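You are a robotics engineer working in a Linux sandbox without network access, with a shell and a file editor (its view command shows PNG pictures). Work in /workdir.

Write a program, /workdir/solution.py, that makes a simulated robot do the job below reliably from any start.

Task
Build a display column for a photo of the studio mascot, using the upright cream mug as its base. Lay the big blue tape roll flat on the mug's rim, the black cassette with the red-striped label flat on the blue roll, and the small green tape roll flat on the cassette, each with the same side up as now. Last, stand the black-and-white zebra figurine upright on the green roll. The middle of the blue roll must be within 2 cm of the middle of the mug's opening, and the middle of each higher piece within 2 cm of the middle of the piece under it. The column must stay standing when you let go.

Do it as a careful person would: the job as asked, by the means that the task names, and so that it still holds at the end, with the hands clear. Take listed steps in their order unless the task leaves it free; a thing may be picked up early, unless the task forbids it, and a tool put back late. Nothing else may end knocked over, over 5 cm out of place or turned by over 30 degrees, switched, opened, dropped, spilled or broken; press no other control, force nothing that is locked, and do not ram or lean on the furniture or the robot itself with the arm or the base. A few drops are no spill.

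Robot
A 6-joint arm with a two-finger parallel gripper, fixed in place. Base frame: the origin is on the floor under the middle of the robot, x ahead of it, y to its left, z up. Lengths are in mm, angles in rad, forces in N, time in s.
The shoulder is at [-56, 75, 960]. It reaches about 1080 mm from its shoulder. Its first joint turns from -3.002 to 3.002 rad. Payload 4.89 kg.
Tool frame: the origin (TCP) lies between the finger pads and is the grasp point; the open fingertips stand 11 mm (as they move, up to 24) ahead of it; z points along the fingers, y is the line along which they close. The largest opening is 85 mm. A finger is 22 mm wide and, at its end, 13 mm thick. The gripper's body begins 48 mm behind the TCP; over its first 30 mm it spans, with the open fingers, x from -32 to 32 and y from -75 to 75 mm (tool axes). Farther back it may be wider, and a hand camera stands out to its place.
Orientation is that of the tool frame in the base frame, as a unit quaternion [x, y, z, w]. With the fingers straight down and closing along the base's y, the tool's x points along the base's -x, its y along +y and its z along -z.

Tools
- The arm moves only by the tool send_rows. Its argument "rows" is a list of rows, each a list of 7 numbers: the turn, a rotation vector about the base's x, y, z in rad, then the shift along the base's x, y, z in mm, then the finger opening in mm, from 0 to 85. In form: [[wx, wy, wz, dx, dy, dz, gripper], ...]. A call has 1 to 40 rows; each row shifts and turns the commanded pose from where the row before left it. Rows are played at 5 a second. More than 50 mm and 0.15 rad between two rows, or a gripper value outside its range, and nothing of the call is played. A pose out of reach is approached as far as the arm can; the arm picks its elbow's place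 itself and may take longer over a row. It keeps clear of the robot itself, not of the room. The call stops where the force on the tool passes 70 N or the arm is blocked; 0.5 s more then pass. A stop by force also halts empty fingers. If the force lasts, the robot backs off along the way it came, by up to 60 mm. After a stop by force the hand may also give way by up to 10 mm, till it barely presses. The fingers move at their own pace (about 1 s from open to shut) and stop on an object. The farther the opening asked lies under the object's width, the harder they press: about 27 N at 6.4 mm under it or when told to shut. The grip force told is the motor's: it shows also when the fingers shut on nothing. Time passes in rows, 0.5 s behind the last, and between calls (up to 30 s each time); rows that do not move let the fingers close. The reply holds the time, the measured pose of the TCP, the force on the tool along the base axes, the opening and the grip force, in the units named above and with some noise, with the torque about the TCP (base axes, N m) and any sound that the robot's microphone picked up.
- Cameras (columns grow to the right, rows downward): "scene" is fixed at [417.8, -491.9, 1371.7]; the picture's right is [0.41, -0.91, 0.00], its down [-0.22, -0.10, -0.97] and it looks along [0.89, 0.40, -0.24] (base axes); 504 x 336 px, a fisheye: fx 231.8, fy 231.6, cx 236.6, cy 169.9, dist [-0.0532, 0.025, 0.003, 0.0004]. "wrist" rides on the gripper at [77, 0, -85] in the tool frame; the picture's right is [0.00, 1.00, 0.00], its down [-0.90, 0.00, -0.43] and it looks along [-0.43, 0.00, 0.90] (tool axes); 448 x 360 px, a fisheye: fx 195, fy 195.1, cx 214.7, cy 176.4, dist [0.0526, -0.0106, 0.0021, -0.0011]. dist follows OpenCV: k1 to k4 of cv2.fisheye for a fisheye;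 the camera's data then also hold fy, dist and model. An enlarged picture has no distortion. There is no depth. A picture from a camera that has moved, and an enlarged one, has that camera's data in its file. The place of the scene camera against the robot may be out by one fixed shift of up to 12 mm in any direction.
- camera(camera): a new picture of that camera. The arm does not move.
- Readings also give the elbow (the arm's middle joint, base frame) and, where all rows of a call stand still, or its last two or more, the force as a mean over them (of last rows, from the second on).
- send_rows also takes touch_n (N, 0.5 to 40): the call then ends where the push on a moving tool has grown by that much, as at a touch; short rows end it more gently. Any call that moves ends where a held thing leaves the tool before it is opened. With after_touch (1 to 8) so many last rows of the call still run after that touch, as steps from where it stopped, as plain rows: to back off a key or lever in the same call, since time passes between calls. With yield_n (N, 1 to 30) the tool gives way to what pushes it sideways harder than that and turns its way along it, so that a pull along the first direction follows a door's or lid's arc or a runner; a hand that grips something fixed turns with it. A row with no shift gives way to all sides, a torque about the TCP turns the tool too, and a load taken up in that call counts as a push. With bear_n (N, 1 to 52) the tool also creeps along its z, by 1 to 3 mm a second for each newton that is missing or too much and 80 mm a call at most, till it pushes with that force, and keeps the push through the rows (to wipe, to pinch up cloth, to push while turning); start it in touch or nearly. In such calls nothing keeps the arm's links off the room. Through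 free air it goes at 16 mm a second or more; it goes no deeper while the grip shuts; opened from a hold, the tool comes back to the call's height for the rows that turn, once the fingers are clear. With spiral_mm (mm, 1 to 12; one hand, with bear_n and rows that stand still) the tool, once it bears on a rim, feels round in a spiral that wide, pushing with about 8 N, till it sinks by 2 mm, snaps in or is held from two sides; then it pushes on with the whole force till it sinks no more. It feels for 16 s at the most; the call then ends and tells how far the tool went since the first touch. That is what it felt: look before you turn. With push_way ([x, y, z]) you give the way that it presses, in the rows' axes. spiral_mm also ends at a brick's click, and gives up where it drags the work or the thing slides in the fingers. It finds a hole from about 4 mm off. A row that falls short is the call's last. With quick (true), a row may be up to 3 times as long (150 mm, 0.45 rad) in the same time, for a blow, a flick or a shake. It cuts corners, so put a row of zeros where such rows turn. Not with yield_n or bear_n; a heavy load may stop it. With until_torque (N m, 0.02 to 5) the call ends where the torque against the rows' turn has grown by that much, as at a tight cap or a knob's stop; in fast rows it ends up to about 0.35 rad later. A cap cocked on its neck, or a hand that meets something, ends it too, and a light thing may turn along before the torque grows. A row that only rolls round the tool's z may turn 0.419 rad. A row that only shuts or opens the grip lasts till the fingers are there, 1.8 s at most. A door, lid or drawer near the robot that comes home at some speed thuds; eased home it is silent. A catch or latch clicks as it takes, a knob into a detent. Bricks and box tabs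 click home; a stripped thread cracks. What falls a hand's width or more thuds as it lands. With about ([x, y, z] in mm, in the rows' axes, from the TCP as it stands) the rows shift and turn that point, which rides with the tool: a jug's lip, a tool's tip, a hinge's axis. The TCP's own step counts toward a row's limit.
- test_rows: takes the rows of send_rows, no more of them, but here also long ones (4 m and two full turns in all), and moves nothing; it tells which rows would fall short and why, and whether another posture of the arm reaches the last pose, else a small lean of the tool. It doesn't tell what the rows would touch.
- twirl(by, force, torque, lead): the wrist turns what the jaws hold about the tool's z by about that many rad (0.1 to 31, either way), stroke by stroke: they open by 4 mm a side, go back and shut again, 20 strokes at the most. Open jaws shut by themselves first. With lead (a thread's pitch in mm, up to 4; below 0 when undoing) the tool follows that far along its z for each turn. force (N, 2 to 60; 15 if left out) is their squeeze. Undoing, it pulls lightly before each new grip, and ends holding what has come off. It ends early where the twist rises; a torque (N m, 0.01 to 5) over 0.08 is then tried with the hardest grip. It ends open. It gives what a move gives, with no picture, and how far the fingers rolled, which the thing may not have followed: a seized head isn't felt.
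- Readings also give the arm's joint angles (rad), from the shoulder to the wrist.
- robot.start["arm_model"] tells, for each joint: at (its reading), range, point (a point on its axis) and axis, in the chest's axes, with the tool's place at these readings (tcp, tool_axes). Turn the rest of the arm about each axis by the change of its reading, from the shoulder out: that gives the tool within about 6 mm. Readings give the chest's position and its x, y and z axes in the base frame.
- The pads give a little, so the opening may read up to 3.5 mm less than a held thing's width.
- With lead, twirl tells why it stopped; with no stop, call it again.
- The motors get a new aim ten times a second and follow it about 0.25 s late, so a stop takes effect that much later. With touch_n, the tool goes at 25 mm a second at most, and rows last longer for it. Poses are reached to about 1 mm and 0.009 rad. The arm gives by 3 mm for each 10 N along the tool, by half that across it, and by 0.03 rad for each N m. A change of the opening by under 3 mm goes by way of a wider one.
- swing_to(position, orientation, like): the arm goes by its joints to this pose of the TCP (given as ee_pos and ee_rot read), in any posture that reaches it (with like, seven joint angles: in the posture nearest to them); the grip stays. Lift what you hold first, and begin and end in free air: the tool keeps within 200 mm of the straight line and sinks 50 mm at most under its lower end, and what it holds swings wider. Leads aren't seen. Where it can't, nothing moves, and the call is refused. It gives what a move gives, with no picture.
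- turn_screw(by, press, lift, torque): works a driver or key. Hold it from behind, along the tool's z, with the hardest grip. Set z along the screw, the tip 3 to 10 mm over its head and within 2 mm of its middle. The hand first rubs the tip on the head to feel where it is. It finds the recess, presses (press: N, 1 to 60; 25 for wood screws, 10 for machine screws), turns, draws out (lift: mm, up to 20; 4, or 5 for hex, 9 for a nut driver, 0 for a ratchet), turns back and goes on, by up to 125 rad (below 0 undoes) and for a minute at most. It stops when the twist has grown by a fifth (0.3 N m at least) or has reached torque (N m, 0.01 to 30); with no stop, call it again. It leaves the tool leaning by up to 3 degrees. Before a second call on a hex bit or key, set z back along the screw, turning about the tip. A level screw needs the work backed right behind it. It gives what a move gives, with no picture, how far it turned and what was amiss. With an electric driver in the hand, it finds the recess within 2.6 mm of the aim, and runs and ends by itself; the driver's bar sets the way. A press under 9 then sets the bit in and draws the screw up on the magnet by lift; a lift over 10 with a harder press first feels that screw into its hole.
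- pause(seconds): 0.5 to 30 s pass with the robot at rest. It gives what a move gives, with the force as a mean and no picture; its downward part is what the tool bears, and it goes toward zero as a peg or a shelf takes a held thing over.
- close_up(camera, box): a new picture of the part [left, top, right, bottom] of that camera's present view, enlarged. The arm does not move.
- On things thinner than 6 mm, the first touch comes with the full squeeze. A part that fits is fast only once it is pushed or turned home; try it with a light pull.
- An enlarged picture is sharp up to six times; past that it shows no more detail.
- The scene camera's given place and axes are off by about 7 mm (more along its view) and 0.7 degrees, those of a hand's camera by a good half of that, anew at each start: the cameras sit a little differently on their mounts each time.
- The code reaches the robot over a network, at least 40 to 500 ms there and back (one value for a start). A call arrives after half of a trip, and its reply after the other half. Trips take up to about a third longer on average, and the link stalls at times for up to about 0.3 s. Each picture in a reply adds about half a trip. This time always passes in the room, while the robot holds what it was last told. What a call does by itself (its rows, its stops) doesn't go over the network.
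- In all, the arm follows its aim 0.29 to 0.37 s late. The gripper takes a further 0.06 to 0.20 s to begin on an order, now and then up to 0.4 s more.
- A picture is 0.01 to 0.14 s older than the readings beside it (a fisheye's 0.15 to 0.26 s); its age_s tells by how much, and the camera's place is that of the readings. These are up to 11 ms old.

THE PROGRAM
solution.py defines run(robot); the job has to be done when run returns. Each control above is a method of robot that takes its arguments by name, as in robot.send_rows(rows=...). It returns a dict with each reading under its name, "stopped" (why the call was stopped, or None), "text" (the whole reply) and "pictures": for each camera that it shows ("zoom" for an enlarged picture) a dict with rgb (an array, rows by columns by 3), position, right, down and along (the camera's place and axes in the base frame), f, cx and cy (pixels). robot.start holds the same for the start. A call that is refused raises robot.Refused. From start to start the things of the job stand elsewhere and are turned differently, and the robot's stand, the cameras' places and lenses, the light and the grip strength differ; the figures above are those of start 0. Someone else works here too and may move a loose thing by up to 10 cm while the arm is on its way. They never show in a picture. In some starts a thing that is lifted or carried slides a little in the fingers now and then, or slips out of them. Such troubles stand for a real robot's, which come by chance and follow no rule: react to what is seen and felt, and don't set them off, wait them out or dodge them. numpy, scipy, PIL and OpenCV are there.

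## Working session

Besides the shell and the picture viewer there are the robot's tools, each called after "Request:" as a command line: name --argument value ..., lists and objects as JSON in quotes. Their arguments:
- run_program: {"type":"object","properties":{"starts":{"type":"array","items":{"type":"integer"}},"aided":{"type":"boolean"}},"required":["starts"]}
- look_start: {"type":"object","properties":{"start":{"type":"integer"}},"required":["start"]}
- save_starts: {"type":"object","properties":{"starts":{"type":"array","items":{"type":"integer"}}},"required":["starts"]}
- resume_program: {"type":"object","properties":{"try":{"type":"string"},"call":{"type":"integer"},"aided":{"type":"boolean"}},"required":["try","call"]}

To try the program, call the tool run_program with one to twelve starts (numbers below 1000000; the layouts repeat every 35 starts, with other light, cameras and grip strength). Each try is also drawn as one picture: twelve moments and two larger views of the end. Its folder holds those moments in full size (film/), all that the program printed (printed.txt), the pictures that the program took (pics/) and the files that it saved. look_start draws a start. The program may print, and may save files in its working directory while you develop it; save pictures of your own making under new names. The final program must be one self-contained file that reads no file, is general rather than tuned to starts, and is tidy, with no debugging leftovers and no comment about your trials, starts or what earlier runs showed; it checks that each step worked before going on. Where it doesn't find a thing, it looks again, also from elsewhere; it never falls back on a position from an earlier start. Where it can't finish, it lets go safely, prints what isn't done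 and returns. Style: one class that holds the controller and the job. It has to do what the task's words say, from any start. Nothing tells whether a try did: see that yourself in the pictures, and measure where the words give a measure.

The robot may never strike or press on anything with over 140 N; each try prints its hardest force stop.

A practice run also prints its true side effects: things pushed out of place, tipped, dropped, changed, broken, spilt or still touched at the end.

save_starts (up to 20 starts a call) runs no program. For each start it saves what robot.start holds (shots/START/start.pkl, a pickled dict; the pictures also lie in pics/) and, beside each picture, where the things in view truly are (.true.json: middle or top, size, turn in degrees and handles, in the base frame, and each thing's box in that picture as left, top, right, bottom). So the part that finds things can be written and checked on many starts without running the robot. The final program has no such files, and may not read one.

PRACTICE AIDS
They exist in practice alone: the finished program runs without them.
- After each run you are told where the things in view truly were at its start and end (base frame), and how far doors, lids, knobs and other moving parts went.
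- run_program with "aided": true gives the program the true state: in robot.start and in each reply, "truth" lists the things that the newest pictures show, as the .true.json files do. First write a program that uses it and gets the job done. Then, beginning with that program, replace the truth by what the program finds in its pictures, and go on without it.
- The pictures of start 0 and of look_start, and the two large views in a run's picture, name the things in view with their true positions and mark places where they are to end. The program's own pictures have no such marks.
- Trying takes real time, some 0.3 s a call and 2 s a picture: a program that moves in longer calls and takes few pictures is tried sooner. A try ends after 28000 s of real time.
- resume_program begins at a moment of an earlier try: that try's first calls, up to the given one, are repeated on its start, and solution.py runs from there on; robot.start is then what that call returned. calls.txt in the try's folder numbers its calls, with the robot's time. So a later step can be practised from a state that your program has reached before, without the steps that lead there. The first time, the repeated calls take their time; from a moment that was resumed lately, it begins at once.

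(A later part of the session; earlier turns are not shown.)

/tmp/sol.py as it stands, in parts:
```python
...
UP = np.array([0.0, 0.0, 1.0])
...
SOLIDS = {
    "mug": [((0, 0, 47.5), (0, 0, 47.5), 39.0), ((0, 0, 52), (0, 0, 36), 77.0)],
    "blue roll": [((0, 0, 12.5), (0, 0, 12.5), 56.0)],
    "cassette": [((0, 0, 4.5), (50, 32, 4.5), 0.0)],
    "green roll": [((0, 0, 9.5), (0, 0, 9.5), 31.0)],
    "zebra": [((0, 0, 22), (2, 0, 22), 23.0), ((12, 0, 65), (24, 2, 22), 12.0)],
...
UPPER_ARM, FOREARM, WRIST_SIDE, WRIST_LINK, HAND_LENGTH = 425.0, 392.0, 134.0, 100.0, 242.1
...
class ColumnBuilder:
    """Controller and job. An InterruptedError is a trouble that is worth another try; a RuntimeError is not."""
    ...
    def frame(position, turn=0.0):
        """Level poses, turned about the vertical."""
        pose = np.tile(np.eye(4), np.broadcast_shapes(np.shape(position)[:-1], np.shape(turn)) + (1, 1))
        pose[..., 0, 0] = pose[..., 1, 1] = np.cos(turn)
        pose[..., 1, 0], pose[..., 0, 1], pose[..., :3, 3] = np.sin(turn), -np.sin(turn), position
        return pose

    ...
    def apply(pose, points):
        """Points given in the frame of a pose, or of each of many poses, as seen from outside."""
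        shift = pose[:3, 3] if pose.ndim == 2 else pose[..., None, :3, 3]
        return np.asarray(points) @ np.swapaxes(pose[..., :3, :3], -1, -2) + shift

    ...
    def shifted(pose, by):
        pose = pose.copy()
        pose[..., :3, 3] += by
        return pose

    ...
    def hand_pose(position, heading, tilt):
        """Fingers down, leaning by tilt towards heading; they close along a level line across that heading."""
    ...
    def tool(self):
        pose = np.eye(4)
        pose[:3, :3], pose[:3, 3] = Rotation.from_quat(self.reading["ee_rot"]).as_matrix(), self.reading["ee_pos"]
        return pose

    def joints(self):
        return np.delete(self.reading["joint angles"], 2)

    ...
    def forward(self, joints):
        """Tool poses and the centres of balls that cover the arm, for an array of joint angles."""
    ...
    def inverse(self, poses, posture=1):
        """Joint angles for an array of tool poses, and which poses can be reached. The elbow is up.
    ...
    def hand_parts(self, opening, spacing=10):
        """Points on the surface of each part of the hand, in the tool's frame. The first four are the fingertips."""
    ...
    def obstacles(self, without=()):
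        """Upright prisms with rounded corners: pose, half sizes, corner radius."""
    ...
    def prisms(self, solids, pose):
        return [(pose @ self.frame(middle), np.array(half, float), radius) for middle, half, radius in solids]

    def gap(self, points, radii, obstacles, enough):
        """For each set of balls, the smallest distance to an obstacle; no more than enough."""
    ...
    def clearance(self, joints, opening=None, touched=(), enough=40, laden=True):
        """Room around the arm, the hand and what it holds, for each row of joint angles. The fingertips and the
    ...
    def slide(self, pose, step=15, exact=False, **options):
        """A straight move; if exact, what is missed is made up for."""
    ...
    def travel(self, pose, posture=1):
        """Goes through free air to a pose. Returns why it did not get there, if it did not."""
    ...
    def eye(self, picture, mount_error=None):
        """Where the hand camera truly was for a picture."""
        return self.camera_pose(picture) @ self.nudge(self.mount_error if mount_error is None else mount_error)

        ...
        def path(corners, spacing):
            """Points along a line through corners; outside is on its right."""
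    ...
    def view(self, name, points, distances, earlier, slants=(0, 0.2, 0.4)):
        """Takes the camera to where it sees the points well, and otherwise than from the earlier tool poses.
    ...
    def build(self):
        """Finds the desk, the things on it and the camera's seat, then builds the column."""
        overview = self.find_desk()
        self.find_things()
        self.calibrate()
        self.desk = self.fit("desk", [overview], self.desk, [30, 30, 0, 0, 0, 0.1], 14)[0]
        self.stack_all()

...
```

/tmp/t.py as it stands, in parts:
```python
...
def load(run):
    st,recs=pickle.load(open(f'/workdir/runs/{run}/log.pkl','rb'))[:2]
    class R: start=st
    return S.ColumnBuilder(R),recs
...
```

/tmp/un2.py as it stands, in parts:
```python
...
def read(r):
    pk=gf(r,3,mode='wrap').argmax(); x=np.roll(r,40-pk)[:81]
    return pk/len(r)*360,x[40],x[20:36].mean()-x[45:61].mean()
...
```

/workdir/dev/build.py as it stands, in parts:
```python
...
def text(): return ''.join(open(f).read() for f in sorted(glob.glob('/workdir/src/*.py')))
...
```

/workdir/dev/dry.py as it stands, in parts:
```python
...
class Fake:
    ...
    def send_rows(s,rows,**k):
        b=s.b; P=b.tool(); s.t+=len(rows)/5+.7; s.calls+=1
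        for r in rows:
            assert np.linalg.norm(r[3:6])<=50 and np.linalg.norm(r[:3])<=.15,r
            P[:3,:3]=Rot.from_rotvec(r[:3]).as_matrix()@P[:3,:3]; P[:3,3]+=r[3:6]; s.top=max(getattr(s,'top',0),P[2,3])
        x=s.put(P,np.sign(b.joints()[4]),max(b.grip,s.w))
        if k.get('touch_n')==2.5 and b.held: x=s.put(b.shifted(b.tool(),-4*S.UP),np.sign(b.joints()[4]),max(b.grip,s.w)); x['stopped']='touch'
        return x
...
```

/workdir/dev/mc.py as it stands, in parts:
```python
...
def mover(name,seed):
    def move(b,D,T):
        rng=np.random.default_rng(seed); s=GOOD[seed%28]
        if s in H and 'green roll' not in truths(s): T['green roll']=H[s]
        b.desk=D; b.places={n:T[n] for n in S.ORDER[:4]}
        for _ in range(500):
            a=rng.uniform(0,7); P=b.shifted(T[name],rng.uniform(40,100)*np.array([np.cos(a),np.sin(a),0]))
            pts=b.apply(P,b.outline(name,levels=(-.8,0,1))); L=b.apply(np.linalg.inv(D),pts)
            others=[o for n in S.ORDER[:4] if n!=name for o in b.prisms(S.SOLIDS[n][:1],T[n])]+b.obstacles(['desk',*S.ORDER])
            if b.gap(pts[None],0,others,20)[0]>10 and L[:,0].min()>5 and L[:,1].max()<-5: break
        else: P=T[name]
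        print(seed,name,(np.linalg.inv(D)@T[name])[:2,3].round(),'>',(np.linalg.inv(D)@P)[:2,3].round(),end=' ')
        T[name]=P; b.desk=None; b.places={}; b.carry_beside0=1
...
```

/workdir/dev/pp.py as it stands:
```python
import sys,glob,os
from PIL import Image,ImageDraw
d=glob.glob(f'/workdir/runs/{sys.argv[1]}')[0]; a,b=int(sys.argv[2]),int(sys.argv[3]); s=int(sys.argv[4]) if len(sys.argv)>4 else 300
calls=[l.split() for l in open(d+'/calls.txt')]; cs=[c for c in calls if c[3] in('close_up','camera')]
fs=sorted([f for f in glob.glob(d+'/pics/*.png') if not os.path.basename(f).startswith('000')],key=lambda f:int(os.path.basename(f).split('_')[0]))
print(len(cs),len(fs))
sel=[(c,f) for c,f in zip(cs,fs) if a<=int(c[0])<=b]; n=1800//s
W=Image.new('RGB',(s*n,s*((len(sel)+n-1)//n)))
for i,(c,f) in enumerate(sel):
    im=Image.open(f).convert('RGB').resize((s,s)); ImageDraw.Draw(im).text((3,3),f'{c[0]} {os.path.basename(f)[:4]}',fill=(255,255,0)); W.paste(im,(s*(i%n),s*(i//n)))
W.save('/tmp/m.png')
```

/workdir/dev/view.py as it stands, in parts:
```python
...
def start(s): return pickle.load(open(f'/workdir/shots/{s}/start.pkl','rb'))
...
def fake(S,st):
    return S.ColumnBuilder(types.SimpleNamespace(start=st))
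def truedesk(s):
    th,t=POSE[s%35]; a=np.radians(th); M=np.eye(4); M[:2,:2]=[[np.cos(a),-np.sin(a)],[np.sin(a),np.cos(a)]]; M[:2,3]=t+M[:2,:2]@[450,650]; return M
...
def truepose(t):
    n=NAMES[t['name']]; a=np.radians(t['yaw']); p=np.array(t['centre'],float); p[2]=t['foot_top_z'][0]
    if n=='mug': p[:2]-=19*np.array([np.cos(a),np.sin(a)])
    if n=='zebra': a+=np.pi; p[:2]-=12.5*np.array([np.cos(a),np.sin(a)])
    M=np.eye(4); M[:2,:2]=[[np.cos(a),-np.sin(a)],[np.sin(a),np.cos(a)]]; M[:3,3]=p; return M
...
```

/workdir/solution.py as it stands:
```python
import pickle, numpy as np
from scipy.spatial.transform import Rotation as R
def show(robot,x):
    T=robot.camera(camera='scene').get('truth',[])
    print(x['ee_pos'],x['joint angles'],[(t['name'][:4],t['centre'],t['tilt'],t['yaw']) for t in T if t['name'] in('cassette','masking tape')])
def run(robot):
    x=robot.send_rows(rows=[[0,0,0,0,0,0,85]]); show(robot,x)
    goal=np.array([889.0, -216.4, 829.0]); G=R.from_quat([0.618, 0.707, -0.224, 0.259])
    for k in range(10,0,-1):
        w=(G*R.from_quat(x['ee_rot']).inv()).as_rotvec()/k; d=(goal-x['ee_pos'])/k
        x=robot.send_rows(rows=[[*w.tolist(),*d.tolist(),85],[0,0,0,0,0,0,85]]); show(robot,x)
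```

```bash
cd /workdir/dev; cat build.py x_res.py x_log.py res.sh; python3 pp.py 051_start367 1 120 200 ; sed -n 80,110p ../runs/051_start367/calls.txt | tr '\n' ';'
```

```text
import glob,sys
def text(): return ''.join(open(f).read() for f in sorted(glob.glob('/workdir/src/*.py')))
def module():
    import types; m=types.ModuleType('sol'); open('/tmp/sol.py','w').write(text()); exec(compile(text(),'/tmp/sol.py','exec'),m.__dict__); return m
if __name__=='__main__':
    open('/workdir/solution.py','w').write(text()+''.join('\n'+open(f).read() for f in sys.argv[1:]))
RESUME=('027_start7',42)
def _main(spy,b):
    b.build=b.stack_all; b.work()
import pickle,time,traceback
_NAMES={'mug':'mug','masking tape':'blue roll','cassette':'cassette','insulating tape':'green roll','zebra figurine':'zebra'}
def _truepose(t):
    n=_NAMES[t['name']]; a=np.radians(t['yaw']); p=np.array(t['centre'],float); p[2]=t['foot_top_z'][0]
    if n=='mug': p[:2]-=19*np.array([np.cos(a),np.sin(a)])
    if n=='zebra': a+=np.pi; p[:2]-=12.5*np.array([np.cos(a),np.sin(a)])
    return ColumnBuilder.frame(p,a)@(UPTURNED[n][0] if t['tilt']>170 else np.eye(4))
class _Spy:
    def __init__(s,r): s._r=r; s.start=r.start; s.Refused=r.Refused; s.truth={}; s.n=0; s.clock=0; s.notes=[]; s.take(r.start)
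    def take(s,x):
        T=x.get('truth') or []
        if isinstance(T,dict): T=T.get('things',[])
        for t in T:
            if t['name'] in _NAMES: s.truth[_NAMES[t['name']]]=t
        s.clock=x.get('clock',s.clock)
    def __getattr__(s,k):
        def f(**kw):
            x=getattr(s._r,k)(**kw); s.n+=1; s.take(x)
            if x.get('stopped') and 'as much as was asked' not in x['stopped'] or 'out of reach' in x['text'] or 'thud' in x['text'] or 'sound' in x['text']: _say(s,'!!',k,x.get('stopped'),x.get('ee_pos'),x.get('opening'),x.get('wrist_force'),[l[:150] for l in x['text'].split('\n') if any(w in l for w in('reach','thud','sound','hear'))])
            elif x.get('stopped'): _say(s,'  touch',x.get('ee_pos'),x.get('wrist_force'),x.get('ft_torque'))
            if k=='send_rows': s.notes.append((s.n,kw,{a:v for a,v in x.items() if a not in('pictures','truth')}))
            return x
        return f
def _deskerr(b,D,spy):
    t=spy.truth.get('zebra')
    return 'zebra at %s'%np.round((np.linalg.inv(D)@_truepose(t))[:2,3]-[328,-1077],1) if t else ''
def _say(spy,*a):
    with open('trace.txt','a') as f: print(spy.n,round(spy.clock),*a,file=f)
def _instrument(robot):
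    spy=_Spy(robot); old=None
    if 'RESUME' in globals(): spy.start,old=pickle.load(open('/workdir/runs/%s/log.pkl'%RESUME[0],'rb'))[:2]; old=old[RESUME[1]]; spy.n=old['call']; spy.truth=old['truth']
    b=ColumnBuilder(spy); recs=[]
    if old: b.reading=dict(old['reading'],**robot.start); b.places=dict(old['places']); b.held=old['held']; b.column=list(old['column']); b.desk=old['desk']; b.mount_error=old['mount_error']; b.grip=old['grip']; b.width=old['width']; b.fallen=set(old.get('fallen',ROLLS))
    pass; r1=lambda x:np.round(x,1).tolist()
    def state(): return dict(reading={k:v for k,v in b.reading.items() if k not in('pictures','truth')},places=dict(b.places),held=b.held,column=list(b.column),desk=b.desk,mount_error=b.mount_error.copy(),grip=b.grip,width=b.width,fallen=set(b.fallen),truth=dict(spy.truth),call=spy.n)
    for m in('look','look_closely'):
        def w(*a,_f=getattr(b,m)):
            p=_f(*a); recs.append(dict(state(),pic={k:v for k,v in p.items() if k not in('colour','clear')},fits=[])); return p
        setattr(b,m,w)
    def fitlog(name,r):
        t=spy.truth.get(name); e=''
        if name=='desk': e=_deskerr(b,r[0],spy)
        if t and r[0] is not None: e='err %s tilt %s/%s'%(r1((r[0]-_truepose(t))[:3,3]),r1(np.degrees(np.arccos(np.clip(r[0][2,2],-1,1)))),t['tilt'])
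        if recs: recs[-1]['fits'].append((name,r))
        if r[1]>0.5 or not quiet[0]: _say(spy,'  #%d'%(len(recs)-1),name,round(r[1],2),r[2],e)
    depth=[0]; quiet=[0]
    def tape_end(n,p,_f=b.tape_end):
        v=_f(n,p); _say(spy,' side',n,round(float(v),2),'true tilt',spy.truth.get(n,{}).get('tilt')); return v
    b.tape_end=tape_end
    def scan(*a,_f=b.scan):
        quiet[0]=1; r=_f(*a); quiet[0]=0; return r
    b.scan=scan
    for m in('search','fit','sight_askew'):
        def w(name,*a,_f=getattr(b,m),**k):
            depth[0]+=1; r=_f(name,*a,**k); depth[0]-=1
            if not depth[0]: fitlog(name,r)
            return r
        setattr(b,m,w)
    for m in('pick','put','lower','calibrate','survey','rummage','examine','find_desk','stack','locate','set_aside','turn_over','read_side','carry_beside','check_column','column_stayed','hover','pull_out','flip_wrist','stand_clear','check_hold'):
        if not hasattr(b,m): continue
        def w(*a,_f=getattr(b,m),_m=m,**k):
            _m=='check_hold' or _say(spy,_m,*[x for x in a if isinstance(x,str)]); r=_f(*a,**k)
            if _m=='calibrate': _say(spy,' mount',r1(b.mount_error*[1,1,1,57,57,57]))
            if _m=='column_stayed' and not r: _say(spy,' NOT stayed')
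            if _m=='check_hold' and not r: _say(spy,'!! hold not seen')
            if _m=='lower': _say(spy,' ok' if r else ' NOT OK',b.reading['wrist_force'],b.reading['opening'])
            if _m=='pick': _say(spy,' held',b.reading['opening'],'tilt',r1(np.degrees(np.arccos(min(1,-b.tool()[2,2])))),r1(b.joints()))
            return r
        setattr(b,m,w)
    return spy,b,recs,state
def run(robot):
    spy,b,recs,state=_instrument(robot)
    try: _main(spy,b) if '_main' in globals() else b.work()
    except Exception: _say(spy,traceback.format_exc()); print(traceback.format_exc()[-300:])
    finally: pickle.dump((spy.start,recs),open('log.pkl','wb')); pickle.dump(spy.notes,open('notes.pkl','wb')); _say(spy,'end cpu',round(time.process_time()))
#!/bin/bash
# usage: res.sh RUN REC
cd /workdir/dev
cat > x_res.py <<X
RESUME=('$1',$2)
def _main(spy,b):
    b.build=b.stack_all; b.work()
X
python3 build.py x_log.py x_res.py
python3 -c "
import pickle; r=pickle.load(open('/workdir/runs/$1/log.pkl','rb'))[1][$2]; print('call',r['call'],r['column'],r['held'] and r['held'][0])"
57 57
80 177.9 s send_rows;81 179.3 s send_rows;82 181.9 s send_rows;83 182.2 s close_up;84 184.0 s send_rows;85 185.4 s send_rows;86 187.1 s send_rows;87 190.3 s send_rows;88 192.4 s send_rows;89 192.7 s close_up;90 197.3 s send_rows;91 197.6 s close_up;92 203.7 s send_rows;93 211.6 s send_rows;94 214.8 s send_rows;95 216.6 s swing_to;96 220.0 s send_rows;97 229.9 s send_rows;98 230.2 s close_up;99 233.7 s send_rows;100 236.5 s send_rows;101 239.1 s send_rows;102 247.9 s send_rows;103 250.2 s send_rows;104 252.2 s send_rows;105 260.1 s send_rows;106 263.4 s send_rows;107 265.2 s swing_to;108 268.6 s send_rows;109 276.3 s send_rows;110 276.6 s close_up;
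```

View /tmp/m.png

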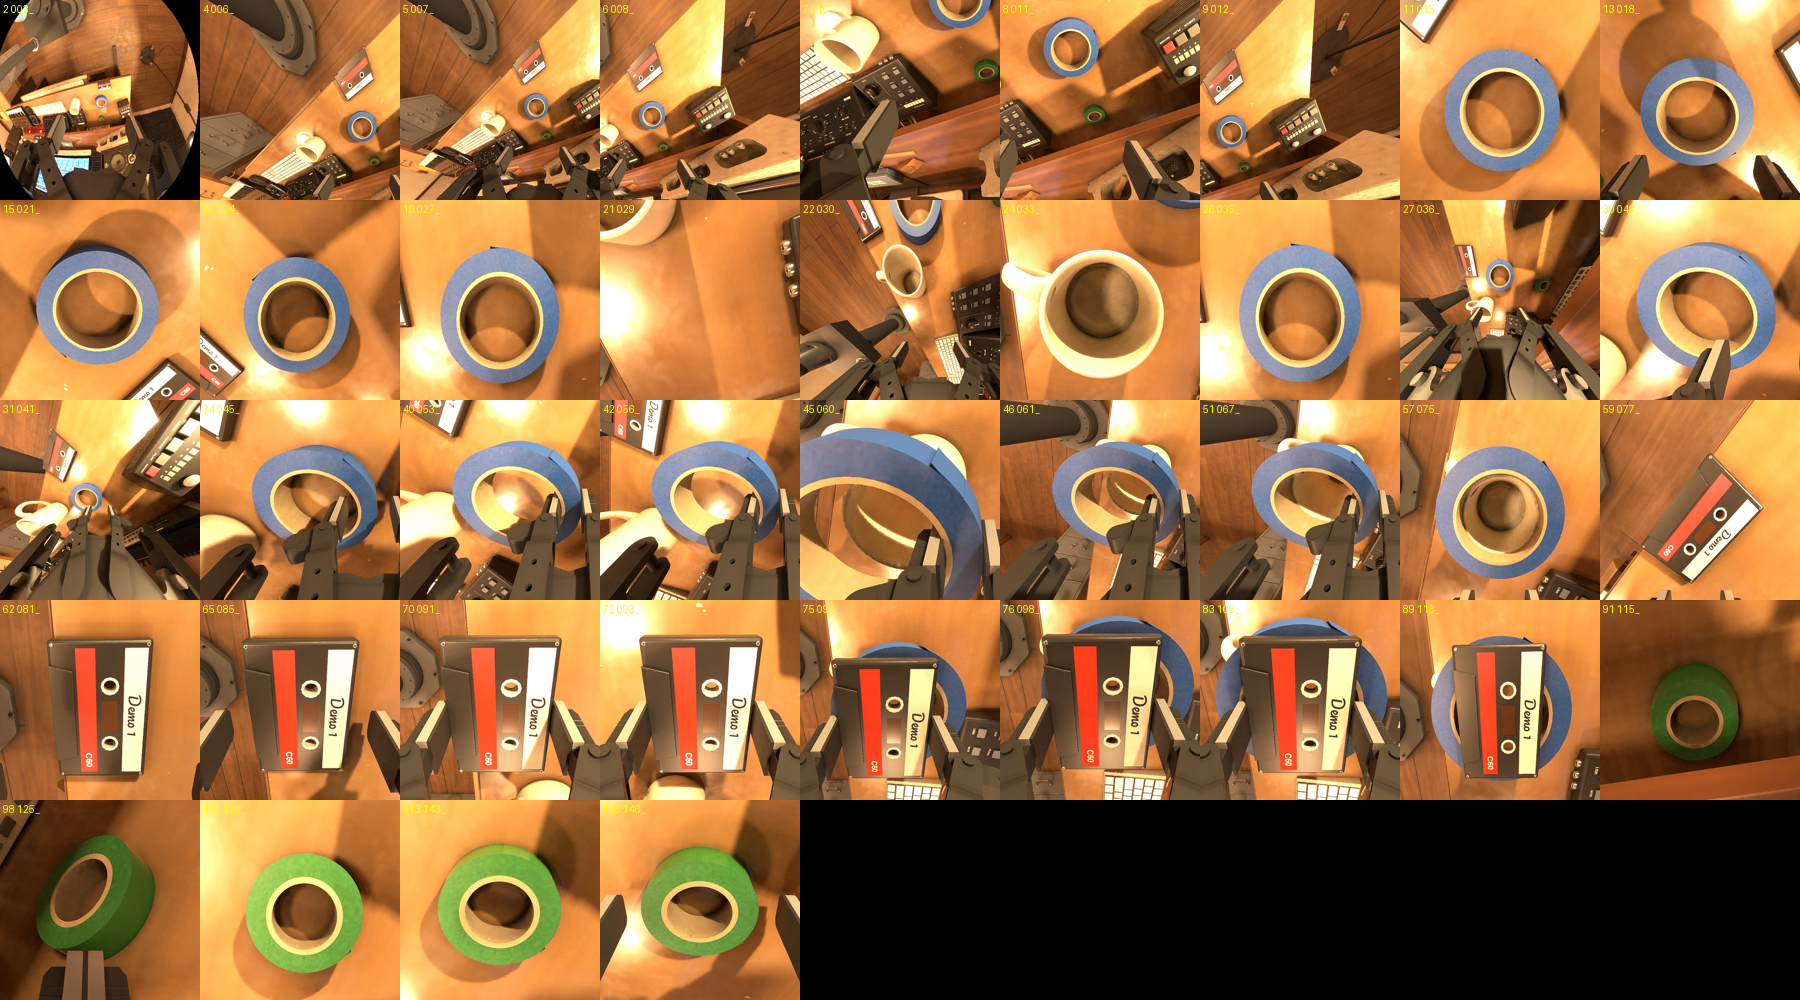

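```bash
cd /workdir/dev; cat > x_arm.py <<'E'
import pickle,sys
def frames(b,j):
    swing,lift,bend,pitch,side,roll=j
    ahead=np.array([np.cos(swing),np.sin(swing),0]); beside=np.cross(UP,ahead)
    elbow=b.base+UPPER_ARM*(np.sin(lift)*ahead+np.cos(lift)*UP); fo=np.sin(lift+bend)*ahead+np.cos(lift+bend)*UP
    wrist=elbow+FOREARM*fo; lean=lift+bend-pitch; link=np.cos(lean)*ahead-np.sin(lean)*UP
    z=np.sin(side)*np.cross(link,-beside)+np.cos(side)*beside; kn=wrist+WRIST_SIDE*beside; root=kn+WRIST_LINK*link
    def F(o,a,c): M=np.eye(4); M[:3]=np.column_stack([a,np.cross(c,a),c,o]); return M
    return dict(fore=F(wrist,beside,fo),w1=F(wrist,link,beside),w2=F(kn,z,link),w3=F(root,link,z))
PROBES=[('fore',(7,0,0)),('fore',(7,0,-60)),('fore',(7,0,-130)),('fore',(7,0,-200)),('fore',(-25,0,0)),('fore',(-45,0,0)),('fore',(-25,0,-100)),('fore',(40,0,-100)),('fore',(7,0,30)),
  ('w1',(0,0,75)),('w1',(0,0,75)),('w1',(0,0,75)),('w1',(0,0,110)),('w1',(0,0,134)),('w1',(0,0,160)),
  ('w2',(0,0,-45)),('w2',(0,0,-45)),('w2',(0,0,-20)),('w2',(0,0,0)),('w2',(0,0,45)),('w2',(0,0,45)),
  ('w3',(0,0,-45)),('w3',(0,0,-45)),('w3',(0,0,0)),('w3',(0,0,0)),('w3',(0,0,50)),('w3',(0,0,50)),('w3',(0,0,90))]
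GROUP=dict(fore=range(10,21),w1=range(20,26),w2=range(23,28),w3=range(28,35))
def choose(b,link,pt,rng):
    C=b.places['cassette']; col=[o for n in('mug','blue roll','cassette') for o in b.prisms(SOLIDS[n],b.places[n])]
    corners=b.apply(C,[[x,y,9] for x in(-48,48) for y in(-30,30)]); rest=b.obstacles(('mug','blue roll','cassette'))
    for _ in range(3000):
        c=corners[rng.integers(4)]; out=(c-C[:3,3])*[1,1,0]; tgt=c+out/10+75*UP
        P=b.hand_pose(tgt,rng.uniform(-np.pi,np.pi),rng.uniform(0.3,2.6))@b.frame(0*UP,rng.uniform(-3,3))
        for _ in range(12):
            j,ok=b.inverse(P); P=b.shifted(P,0.8*(tgt-b.apply(frames(b,j)[link],pt)))
        if np.linalg.norm(tgt-b.apply(frames(b,j)[link],pt))>2: continue
        zs=np.arange(60,-60,-2.5); Ps=b.frame(np.outer(zs,UP))@P; J,ok=b.inverse(Ps)
        if not ok.all(): continue
        _,balls,r=b.forward(J); g=b.gap(balls,r,col,99); k=np.flatnonzero((g<32)&(g>-8))
        if len(k)<8 or g[0]<32 or g.min()>-6: continue
        k=k[:22]; last=k[-1]
        each=np.array([b.gap(balls[last,i][None,None],r[i],col,99)[0] for i in range(len(r))])
        if each.argmin() not in GROUP[link]: continue
        if link!='fore' and min(each[:21])<each.min()+14: continue
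        near=np.linalg.norm(balls[last]-c,axis=1)-r
        if near.min()>each.min()+5: continue
        hand=b.apply(Ps[[k[0],last]],np.concatenate(b.hand_parts(85,15)))
        if b.gap(hand,0,b.obstacles(),40).min()<25 or b.gap(balls[[k[0],last]],r,rest,60).min()<35: continue
        if b.clearance(J[k[:1]])[0]<28 or np.linalg.norm((P[:3,3]-b.base)[:2])<330: continue
        return Ps[k],c
def run(robot):
    sys.path.insert(0,'/workdir/dev'); import view,types
    np.set_printoptions(suppress=True,precision=0,linewidth=200)
    st=view.start(17); R=types.SimpleNamespace(start=st,send_rows=robot.send_rows,swing_to=robot.swing_to)
    b=ColumnBuilder(R); b.reading=robot.send_rows(rows=[[0,0,0,0,0,0,85]]); b.desk=view.truedesk(17); rng=np.random.default_rng(SEED); out=[]
    def truth(): return {view.NAMES[t['name']]:t for t in robot.camera(camera='scene').get('truth',[]) if t['name'] in view.NAMES}
    T0={view.NAMES[t['name']]:t for t in robot.camera(camera='wrist').get('truth',[]) if t['name'] in view.NAMES}
    for link,pt in PROBES:
        T0.update(truth()); b.places={n:view.truepose(t) for n,t in T0.items()}
        if T0['blue roll']['centre'][2]!=907: print('fell'); break
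        got=choose(b,link,pt,rng)
        if not got: print(link,pt,'none'); continue
        Ps,c=got; s=b.travel(b.shifted(Ps[0],10*UP))
        if s: print(link,pt,s); continue
        for n,P in enumerate(Ps):
            s=b.slide(P,step=4); T=truth(); t=T.get('blue roll') or T.get('cassette')
            if t is None or t['tilt']>0 or s: break
        j=b.joints(); _,balls,r=b.forward(j[None]); col=[o for m in('blue roll','cassette') for o in b.prisms(SOLIDS[m],b.places[m])]
        print(link,pt,'n',n,'tilt',t and t['tilt'],s or '','model gap %.1f'%b.gap(balls,r,col,99)[0],'corner',b.apply(np.linalg.inv(frames(b,j)[link]),c),'down',-frames(b,j)[link][2,:3]*100,flush=True)
        out.append((link,pt,j,dict(b.places),t and t['tilt'],c)); pickle.dump(out,open('arm.pkl','wb'))
        b.slide(b.shifted(b.tool(),6*UP),step=1); b.slide(b.shifted(Ps[0],10*UP))
SEED=1
E
python3 build.py x_arm.py; cat > /tmp/c.py <<'E'
import sys,time; sys.path.insert(0,'/workdir'); sys.path.insert(0,'/workdir/dev')
import solution as S, view, numpy as np
b=view.fake(S,view.start(17)); b.desk=view.truedesk(17); rng=np.random.default_rng(1)
b.places={n:b.frame([157,-638,z],3.12) for n,z in(('mug',800),('blue roll',895),('cassette',920))}
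for l,p in S.PROBES:
    t=time.time(); g=S.choose(b,l,p,rng); print(l,p,g and (len(g[0]),b.inverse(g[0][0])[0].round(1)),round(time.time()-t,1),flush=True)
E
timeout 550 python3 /tmp/c.py
```

```text
fore (7, 0, 0) (16, array([-1.3,  0.8,  1.4,  4.5,  1.7, -0. ])) 0.2
fore (7, 0, -60) (18, array([-1.4,  1.1,  0.9,  4.4,  2.3,  1.3])) 1.6
fore (7, 0, -130) None 56.3
fore (7, 0, -200) None 44.9
fore (-25, 0, 0) (19, array([-1.5,  0.9,  1.2,  3.8,  2.4,  2.8])) 0.2
fore (-45, 0, 0) (22, array([-1.4,  0.9,  1.2, -0.7,  0.8,  2.5])) 0.2
fore (-25, 0, -100) None 55.4
fore (40, 0, -100) None 52.4
fore (7, 0, 30) (17, array([-1.3,  0.8,  1.5,  4.6,  1.1,  2.3])) 0.2
w1 (0, 0, 75) (20, array([-1.6,  0.8,  1.5, -0.6,  2.2, -0.3])) 0.6
w1 (0, 0, 75) (16, array([-1.6,  0.8,  1.5, -0.7,  0.6, -3. ])) 0.3
w1 (0, 0, 75) (16, array([-1.6,  0.8,  1.5, -0.6,  2.7, -2.9])) 2.9
w1 (0, 0, 110) (19, array([-1.5,  0.8,  1.4,  4.2,  2. ,  1.5])) 0.2
w1 (0, 0, 134) (16, array([-1.7,  0.7,  1.5,  4. ,  0.8, -1.5])) 0.2
w1 (0, 0, 160) (20, array([-1.8,  0.7,  1.5,  4.2,  1.6, -2.3])) 0.3
w2 (0, 0, -45) (16, array([-1.7,  0.7,  1.5,  3.8,  1.4, -0.2])) 0.0
w2 (0, 0, -45) (16, array([-1.5,  0.8,  1.3,  4.3,  1.7, -0.3])) 0.1
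w2 (0, 0, -20) (16, array([-1.5,  0.8,  1.5,  4.1,  2. , -1.8])) 0.1
w2 (0, 0, 0) (17, array([-1.5,  0.8,  1.4,  3.6,  1.8, -0.6])) 0.0
w2 (0, 0, 45) (22, array([-1.5,  1. ,  1.1,  4.1,  1.3,  0.5])) 0.0
w2 (0, 0, 45) (22, array([-1.7,  0.8,  1.4, -0.6,  0.7,  1.9])) 0.3
w3 (0, 0, -45) (21, array([-1.5,  0.5,  1.7,  1.4,  1.5, -1.3])) 0.1
w3 (0, 0, -45) (18, array([-1.5,  0.6,  1.7,  1.4,  0.9,  2.1])) 0.0
w3 (0, 0, 0) (20, array([-1.5,  1.1,  0.7, -0.7,  2.3, -2.7])) 0.1
w3 (0, 0, 0) (18, array([-1.5,  1. ,  0.8, -0.6,  1. , -0.8])) 0.1
w3 (0, 0, 50) (16, array([-1.7,  0.7,  1.3,  0.5,  1.5,  2.1])) 0.2
w3 (0, 0, 50) (19, array([-1.6,  1.1,  0.6, -0.3,  1.4, -2.3])) 0.5
w3 (0, 0, 90) (16, array([-1.7,  0.8,  1.2,  0.4,  0.7, -0.4])) 1.2
```

```bash
cd /workdir/dev; sed -i "s/('fore',(7,0,-130)),('fore',(7,0,-200)),//; s/('fore',(-25,0,-100)),('fore',(40,0,-100)),//" x_arm.py; python3 build.py x_arm.py
```

```text
(no output)
```

Request:
resume_program --try "051_start367" --call 89 --aided true

```text
start 367: the program ran to its end; ended at 758 s after 456 calls; force stops 0; side effects: none; picture: runs/055_start367/film.png
truly, at the start (base frame, mm): masking tape middle [288.0, -709.0, 812.0], turned 96.0 degrees; mug middle [68.0, -649.0, 847.0], turned 70.0 degrees; cassette middle [338.0, -581.0, 804.0], turned 180.0 degrees; insulating tape middle [253.0, -904.0, 809.0], turned -17.0 degrees; zebra figurine middle [-516.0, -883.0, 1056.0], turned 158.0 degrees; controller phones knob middle [-219.0, -800.0, 875.0], turned to 0.0 degrees (shut 0.0, open 270.0); slim hard drive middle [-348.0, -928.0, 980.0], turned 180.0 degrees; controller volume knob middle [-271.0, -797.0, 877.0], turned to 100.0 degrees (shut 0.0, open 270.0); ground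 lift switch middle [-424.0, -862.0, 988.0], turned to -0.0 degrees (shut 0.0, open 24.0); controller trim b knob middle [-161.0, -793.0, 869.0], turned to 150.0 degrees (shut 0.0, open 270.0); controller talk button middle [-341.0, -832.0, 896.0], slid to -0.0 (shut 0.0, open 2.0); grey backup drive middle [-145.0, -975.0, 986.0], turned 170.0 degrees; controller trim a knob middle [-137.0, -794.0, 869.0], turned to 135.0 degrees (shut 0.0, open 270.0); controller talk level knob middle [-337.0, -795.0, 873.0], turned to 100.0 degrees (shut 0.0, open 270.0); computer middle [-199.0, -1040.0, 1221.0], turned 180.0 degrees; controller dim button middle [-374.0, -835.0, 899.0], slid to -0.0 (shut 0.0, open 2.0)
truly, at the end (base frame, mm): masking tape middle [159.0, -638.0, 907.0], turned 69.0 degrees; mug middle [166.0, -619.0, 847.0], turned 67.0 degrees; cassette middle [172.0, -636.0, 924.0], turned 177.0 degrees; zebra figurine middle [-516.0, -883.0, 1056.0], turned 158.0 degrees
truly, parts that move: controller phones knob turns from 0 (shut) to 270 (open) degrees: 0 at the start, 0 to 0 on the way, 0 at the end; controller volume knob turns from 0 (shut) to 270 (open) degrees: 100 at the start, 100 to 100 on the way, 100 at the end; ground lift switch turns from 0 (shut) to 24 (open) degrees: -0 at the start, -0 to -0 on the way, -0 at the end; controller trim b knob turns from 0 (shut) to 270 (open) degrees: 150 at the start, 150 to 150 on the way, 150 at the end; controller talk button slides from 0 (shut) to 2 (open) mm: -0 at the start, -0 to -0 on the way, -0 at the end; controller trim a knob turns from 0 (shut) to 270 (open) degrees: 135 at the start, 135 to 135 on the way, 135 at the end; controller talk level knob turns from 0 (shut) to 270 (open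) degrees: 100 at the start, 100 to 100 on the way, 100 at the end; controller dim button slides from 0 (shut) to 2 (open) mm: -0 at the start, -0 to -0 on the way, -0 at the end
fore (7, 0, 0) n 6 tilt 7  model gap 17.5 corner [  3. -48.  42.] down [  0. -77.  63.]
fore (7, 0, -60) n 9 tilt 1  model gap 10.6 corner [  4. -58. -37.] down [  0. -90.  43.]
fore (-25, 0, 0) n 9 tilt 0 stopped in row 3: the arm was blocked (forearm on something outside); the commanded pose is now the measured one model gap 27.8 corner [-20. -59.  49.] down [  0. -77.  64.]
fore (-45, 0, 0) n 7 tilt 1  model gap 16.8 corner [-40. -54.  32.] down [  0. -83.  55.]
fore (7, 0, 30) n 16 tilt 1  model gap 17.6 corner [  4. -40.  53.] down [  0. -82.  57.]
w1 (0, 0, 75) no free way
w1 (0, 0, 75) n 10 tilt 7  model gap 6.5 corner [  8. -52.  80.] down [ 22. -98.  -0.]
w1 (0, 0, 75) no free way
w1 (0, 0, 110) no free way
w1 (0, 0, 134) no free way
w1 (0, 0, 160) no free way
w2 (0, 0, -45) no free way
w2 (0, 0, -45) no free way
w2 (0, 0, -20) no free way
w2 (0, 0, 0) no free way
w2 (0, 0, 45) n 21 tilt 0  model gap -6.3 corner [-14.  37.  66.] down [-41.  76.  51.]
w2 (0, 0, 45) n 17 tilt 9  model gap 2.1 corner [-45.  22. -15.] down [-55.  23. -81.]
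w3 (0, 0, -45) n 14 tilt 5  model gap -5.4 corner [ 14.  -9. -70.] down [ 36. -49. -80.]
w3 (0, 0, -45) n 14 tilt 4  model gap -2.6 corner [  8. -31. -61.] down [ 24. -78. -57.]
w3 (0, 0, 0) no free way
w3 (0, 0, 0) n 18 tilt 2  model gap -5.0 corner [ 15. -34. -19.] down [ 43. -71. -56.]
w3 (0, 0, 50) n 15 tilt 0  model gap -5.9 corner [36. -4. 50.] down [99. -3. 12.]
w3 (0, 0, 50) n 21 tilt 2  model gap -5.7 corner [38. -7. 23.] down [ 77. -26. -59.]
w3 (0, 0, 90) no free way
```

```bash
cd /workdir/dev; cat > armfit.py <<'E'
import sys,pickle,glob; sys.path.insert(0,'/workdir'); sys.path.insert(0,'/workdir/dev')
import types,build,view,numpy as np
S=types.ModuleType('s'); exec(build.text()+open('/workdir/dev/x_arm.py').read(),S.__dict__)
np.set_printoptions(suppress=True,precision=1,linewidth=200)
b=view.fake(S,view.start(17)); D=[]
for f in sorted(glob.glob('/workdir/runs/*/arm.pkl')): D+=pickle.load(open(f,'rb'))
D.append(('fore','368',np.array([-0.243,1.025,1.068,2.398,2.21,1.093]),{'blue roll':b.frame([676,-177,895]),'cassette':b.frame([677,-177,920],np.radians(-120))},3,None))
for link,pt,j,pl,tilt,c in D:
    F=S.frames(b,j); col=b.prisms(S.SOLIDS['blue roll'],pl['blue roll'])+b.prisms([((0,0,4.5),(48,30,4.5),2.0)],pl['cassette'])
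    def seg(name,a,e):
        pts=b.apply(F[name],np.linspace(a,e,60)); g=b.gap(pts[:,None],0,col,300); return '%5.1f@%4.0f'%(g.min()+tilt/3,np.linspace(a,e,60)[g.argmin(),2])
    print('%-22s t%d'%(link+str(pt),tilt),'fore',seg('fore',(7,0,-390),(7,0,0)),'| w1',seg('w1',(0,0,0),(0,0,134)),'| w2',seg('w2',(0,0,-32),(0,0,100)),'| w3',seg('w3',(0,0,-36),(0,0,100)))
E
python3 armfit.py
```

```text
fore(7, 0, 0)          t7 fore  65.9@   0 | w1  65.9@   0 | w2 137.9@ -32 | w3 203.0@ -22
fore(7, 0, -60)        t1 fore  57.1@ -33 | w1  65.4@   0 | w2 144.1@  19 | w3 157.1@  24
fore(-25, 0, 0)        t0 fore  77.0@   0 | w1  77.0@   0 | w2  73.0@ -32 | w3 184.8@  24
fore(-45, 0, 0)        t1 fore  63.2@   0 | w1  63.2@   0 | w2  81.0@ -32 | w3 154.4@ -36
fore(7, 0, 30)         t1 fore  63.9@   0 | w1  63.9@   0 | w2 114.0@  98 | w3  81.5@ -36
w1(0, 0, 75)           t7 fore  90.6@   0 | w1  54.8@ 104 | w2  53.2@  13 | w3  81.0@ -36
w2(0, 0, 45)           t0 fore 150.3@   0 | w1  68.0@ 134 | w2  38.7@  69 | w3  48.4@ -15
w2(0, 0, 45)           t9 fore 140.0@ -13 | w1  53.8@ 134 | w2  50.1@ -30 | w3 105.5@ -36
w3(0, 0, -45)          t5 fore 124.3@ -53 | w1 126.1@  57 | w2  72.2@ 100 | w3  39.3@ -36
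w3(0, 0, -45)          t4 fore 134.1@   0 | w1  91.0@ 107 | w2  62.4@ 100 | w3  41.7@ -36
w3(0, 0, 0)            t2 fore 165.1@   0 | w1  90.0@ 134 | w2  42.6@ 100 | w3  37.1@ -22
w3(0, 0, 50)           t0 fore 179.7@   0 | w1 141.2@ 127 | w2  42.0@ 100 | w3  35.9@  52
w3(0, 0, 50)           t2 fore 126.8@ -86 | w1 131.0@  91 | w2  39.0@ 100 | w3  37.7@  19
fore368                t3 fore  60.0@   0 | w1  59.5@  14 | w2 119.3@ -32 | w3 150.4@ 100
```

```bash
cd /workdir/dev; python3 - <<'E'
s=open('x_arm.py').read()
a=s.index('PROBES='); e=s.index('GROUP=')
s=s[:a]+"PROBES=[('w1',(0,0,90)),('w1',(0,0,110)),('w1',(0,0,134)),('w1',(0,0,134)),('w1',(0,0,160)),('w1',(0,0,175)),('w1',(-40,0,134)),('w1',(-60,0,134)),('w1',(-40,0,134)),('w1',(-50,0,160)),('w1',(30,0,134)),('w1',(45,0,134)),('w1',(0,30,134)),('w1',(0,-30,134)),('w1',(-30,0,100)),('w1',(30,0,100))]\n"+s[e:]
s=s.replace("GROUP=dict(fore=range(10,21),w1=range(20,26)","GROUP=dict(fore=range(10,21),w1=range(22,27)").replace("if not ok.all(): continue","if not ok.all() or not 1.8<J[0,3]<4.3: continue").replace("min(each[:21])<each.min()+14","min(each[:21])<each.min()+22").replace("range(3000)","range(500)")
s=s.replace("Ps,c=got; s=","Ps,c=got; b.travel(b.shifted(Ps[0],220*UP)); s=").replace("b.slide(b.shifted(Ps[0],10*UP))\n","b.slide(b.shifted(Ps[0],10*UP)); b.travel(b.shifted(Ps[0],220*UP))\n").replace("SEED=1","SEED=2").replace("(g<32)","(g<26)").replace("g[0]<32","g[0]<26").replace("b.clearance(J[k[:1]])[0]<28","b.clearance(J[k[:1]])[0]<22")
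open('x_arm.py','w').write(s)
E
python3 build.py x_arm.py; timeout 550 python3 /tmp/c.py
```

```text
w1 (0, 0, 90) None 9.7
w1 (0, 0, 110) (14, array([-1.7,  0.7,  1.5,  3.7,  1.7, -2. ])) 0.4
w1 (0, 0, 134) (15, array([-1.5,  0.9,  1.2,  4.3,  0.8, -1.4])) 0.2
w1 (0, 0, 134) (14, array([-1.7,  0.9,  1.3,  4. ,  0.5, -0.6])) 0.1
w1 (0, 0, 160) (17, array([-1.8,  0.7,  1.5,  4.2,  0.7,  0.9])) 0.1
w1 (0, 0, 175) (22, array([-1.8,  0.9,  1.3,  3.9,  2.4, -2.8])) 0.1
w1 (-40, 0, 134) (14, array([-1.7,  0.7,  1.6,  4.2,  1.4, -2.2])) 0.1
w1 (-60, 0, 134) None 9.3
w1 (-40, 0, 134) (14, array([-1.7,  0.8,  1.3,  4.1,  2.5, -2.9])) 0.3
w1 (-50, 0, 160) None 9.3
w1 (30, 0, 134) (14, array([-1.5,  0.8,  1.4,  3.9,  2.1, -2.1])) 0.1
w1 (45, 0, 134) (18, array([-1.7,  0.9,  1.2,  4.1,  1.4,  0.7])) 1.2
w1 (0, 30, 134) (18, array([-1.7,  0.7,  1.6,  3.6,  1.8,  0.2])) 0.2
w1 (0, -30, 134) (18, array([-1.5,  1. ,  1. ,  3.6,  2.5, -0.5])) 0.6
w1 (-30, 0, 100) None 8.3
w1 (30, 0, 100) None 7.7
```

Request:
resume_program --try "051_start367" --call 89 --aided true

```text
start 367: the program ran to its end; ended at 680 s after 389 calls; force stops 0; side effects: none; picture: runs/056_start367/film.png
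truly, at the start (base frame, mm): masking tape middle [288.0, -709.0, 812.0], turned 96.0 degrees; mug middle [68.0, -649.0, 847.0], turned 70.0 degrees; cassette middle [338.0, -581.0, 804.0], turned 180.0 degrees; insulating tape middle [253.0, -904.0, 809.0], turned -17.0 degrees; zebra figurine middle [-516.0, -883.0, 1056.0], turned 158.0 degrees; controller phones knob middle [-219.0, -800.0, 875.0], turned to 0.0 degrees (shut 0.0, open 270.0); slim hard drive middle [-348.0, -928.0, 980.0], turned 180.0 degrees; controller volume knob middle [-271.0, -797.0, 877.0], turned to 100.0 degrees (shut 0.0, open 270.0); ground lift switch middle [-424.0, -862.0, 988.0], turned to -0.0 degrees (shut 0.0, open 24.0); controller trim b knob middle [-161.0, -793.0, 869.0], turned to 150.0 degrees (shut 0.0, open 270.0); controller talk button middle [-341.0, -832.0, 896.0], slid to -0.0 (shut 0.0, open 2.0); grey backup drive middle [-145.0, -975.0, 986.0], turned 170.0 degrees; controller trim a knob middle [-137.0, -794.0, 869.0], turned to 135.0 degrees (shut 0.0, open 270.0); controller talk level knob middle [-337.0, -795.0, 873.0], turned to 100.0 degrees (shut 0.0, open 270.0); computer middle [-199.0, -1040.0, 1221.0], turned 180.0 degrees; controller dim button middle [-374.0, -835.0, 899.0], slid to -0.0 (shut 0.0, open 2.0)
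truly, at the end (base frame, mm): masking tape middle [158.0, -639.0, 907.0], turned 74.0 degrees; mug middle [164.0, -621.0, 847.0], turned 67.0 degrees; cassette middle [160.0, -636.0, 924.0], turned -176.0 degrees; zebra figurine middle [-516.0, -883.0, 1056.0], turned 158.0 degrees; computer middle [-199.0, -1040.0, 1221.0], turned 180.0 degrees; grey backup drive middle [-145.0, -975.0, 986.0], turned 170.0 degrees; black drive cord middle [-253.0, -1026.0, 1003.0]; slim hard drive middle [-348.0, -928.0, 980.0], turned 180.0 degrees; controller synth button middle [-181.0, -831.0, 893.0], slid to -0.0 (shut 0.0, open 2.0); controller active button middle [-233.0, -834.0, 896.0], slid to -0.0 (shut 0.0, open 2.0); controller passive button middle [-261.0, -835.0, 897.0], slid to -0.0 (shut 0.0, open 2.0); controller phones knob middle [-219.0, -800.0, 875.0], turned to 0.0 degrees (shut 0.0, open 270.0); controller mute button middle [-289.0, -835.0, 897.0], slid to -0.0 (shut 0.0, open 2.0); white drive cord middle [-399.0, -1004.0, 1022.0]
truly, parts that move: controller phones knob turns from 0 (shut) to 270 (open) degrees: 0 at the start, 0 to 0 on the way, 0 at the end; controller volume knob turns from 0 (shut) to 270 (open) degrees: 100 at the start, 100 to 100 on the way, 100 at the end; ground lift switch turns from 0 (shut) to 24 (open) degrees: -0 at the start, -0 to -0 on the way, -0 at the end; controller trim b knob turns from 0 (shut) to 270 (open) degrees: 150 at the start, 150 to 150 on the way, 150 at the end; controller talk button slides from 0 (shut) to 2 (open) mm: -0 at the start, -0 to -0 on the way, -0 at the end; controller trim a knob turns from 0 (shut) to 270 (open) degrees: 135 at the start, 135 to 135 on the way, 135 at the end; controller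 talk level knob turns from 0 (shut) to 270 (open) degrees: 100 at the start, 100 to 100 on the way, 100 at the end; controller dim button slides from 0 (shut) to 2 (open) mm: -0 at the start, -0 to -0 on the way, -0 at the end
w1 (0, 0, 90) none
w1 (0, 0, 110) n 13 tilt 1  model gap -6.1 corner [-71.   6. 115.] down [-100.    7.   -0.]
w1 (0, 0, 134) n 13 tilt 2  model gap -5.8 corner [-70. -10. 140.] down [-99. -15.  -0.]
w1 (0, 0, 134) n 12 tilt 4  model gap -6.5 corner [-69. -12. 130.] down [-99. -14.   0.]
w1 (0, 0, 160) n 14 tilt 14  model gap -2.8 corner [-59. -17. 164.] down [-98. -20.  -0.]
w1 (0, 0, 175) n 21 tilt 6  model gap -1.1 corner [-35.   2. 180.] down [-100.    4.   -0.]
w1 (-40, 0, 134) n 12 tilt 1  model gap -4.9 corner [-71.  -9. 141.] down [-94. -33.  -0.]
w1 (-60, 0, 134) none
w1 (-40, 0, 134) n 13 tilt 2  model gap -6.0 corner [-71.  -4. 140.] down [-98. -21.  -0.]
w1 (-50, 0, 160) none
w1 (30, 0, 134) n 12 tilt 0  model gap -4.9 corner [-70. -14. 131.] down [-98. -18.   0.]
w1 (45, 0, 134) n 12 tilt 2  model gap 2.7 corner [-18.  51. 139.] down [-79.  61.  -0.]
w1 (0, 30, 134) n 11 tilt 1  model gap -1.5 corner [-70. -21. 139.] down [-84. -54.  -0.]
w1 (0, -30, 134) n 14 tilt 3  model gap -6.6 corner [-71.  -9. 140.] down [-94.  35.  -0.]
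w1 (-30, 0, 100) none
w1 (30, 0, 100) none
```

```bash
cd /workdir/dev; python3 armfit.py | tail -18
```

```text
w2(0, 0, 45)           t9 fore 140.0@ -13 | w1  53.8@ 134 | w2  50.1@ -30 | w3 105.5@ -36
w3(0, 0, -45)          t5 fore 124.3@ -53 | w1 126.1@  57 | w2  72.2@ 100 | w3  39.3@ -36
w3(0, 0, -45)          t4 fore 134.1@   0 | w1  91.0@ 107 | w2  62.4@ 100 | w3  41.7@ -36
w3(0, 0, 0)            t2 fore 165.1@   0 | w1  90.0@ 134 | w2  42.6@ 100 | w3  37.1@ -22
w3(0, 0, 50)           t0 fore 179.7@   0 | w1 141.2@ 127 | w2  42.0@ 100 | w3  35.9@  52
w3(0, 0, 50)           t2 fore 126.8@ -86 | w1 131.0@  91 | w2  39.0@ 100 | w3  37.7@  19
w1(0, 0, 110)          t1 fore 128.2@   0 | w1  71.1@ 116 | w2  39.2@ -32 | w3 167.2@  75
w1(0, 0, 134)          t2 fore 149.6@   0 | w1  71.4@ 134 | w2  39.9@ -32 | w3 170.7@  -4
w1(0, 0, 134)          t4 fore  75.6@   0 | w1  71.2@ 129 | w2  40.0@ -32 | w3 167.8@ -36
w1(0, 0, 160)          t14 fore 169.0@   0 | w1  72.0@ 134 | w2  47.0@ -32 | w3 157.8@ -36
w1(0, 0, 175)          t6 fore 176.7@   0 | w1  58.2@ 134 | w2  46.3@ -32 | w3 143.7@   1
w1(-40, 0, 134)        t1 fore 150.4@   0 | w1  71.8@ 134 | w2  40.5@ -32 | w3 170.3@ -20
w1(-40, 0, 134)        t2 fore 149.7@   0 | w1  71.5@ 134 | w2  39.8@ -32 | w3 170.7@ -20
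w1(30, 0, 134)         t0 fore  76.2@   0 | w1  71.6@  39 | w2  40.1@ -32 | w3 170.3@ -11
w1(45, 0, 134)         t2 fore 141.7@   0 | w1  54.0@ 134 | w2  48.4@ -32 | w3 123.6@  24
w1(0, 30, 134)         t1 fore 141.4@   0 | w1  70.8@ 134 | w2  43.8@ -32 | w3 141.5@ -36
w1(0, -30, 134)        t3 fore 149.2@  -7 | w1  71.4@ 134 | w2  39.8@ -32 | w3 170.9@  -8
fore368                t3 fore  60.0@   0 | w1  59.5@  14 | w2 119.3@ -32 | w3 150.4@ 100
```

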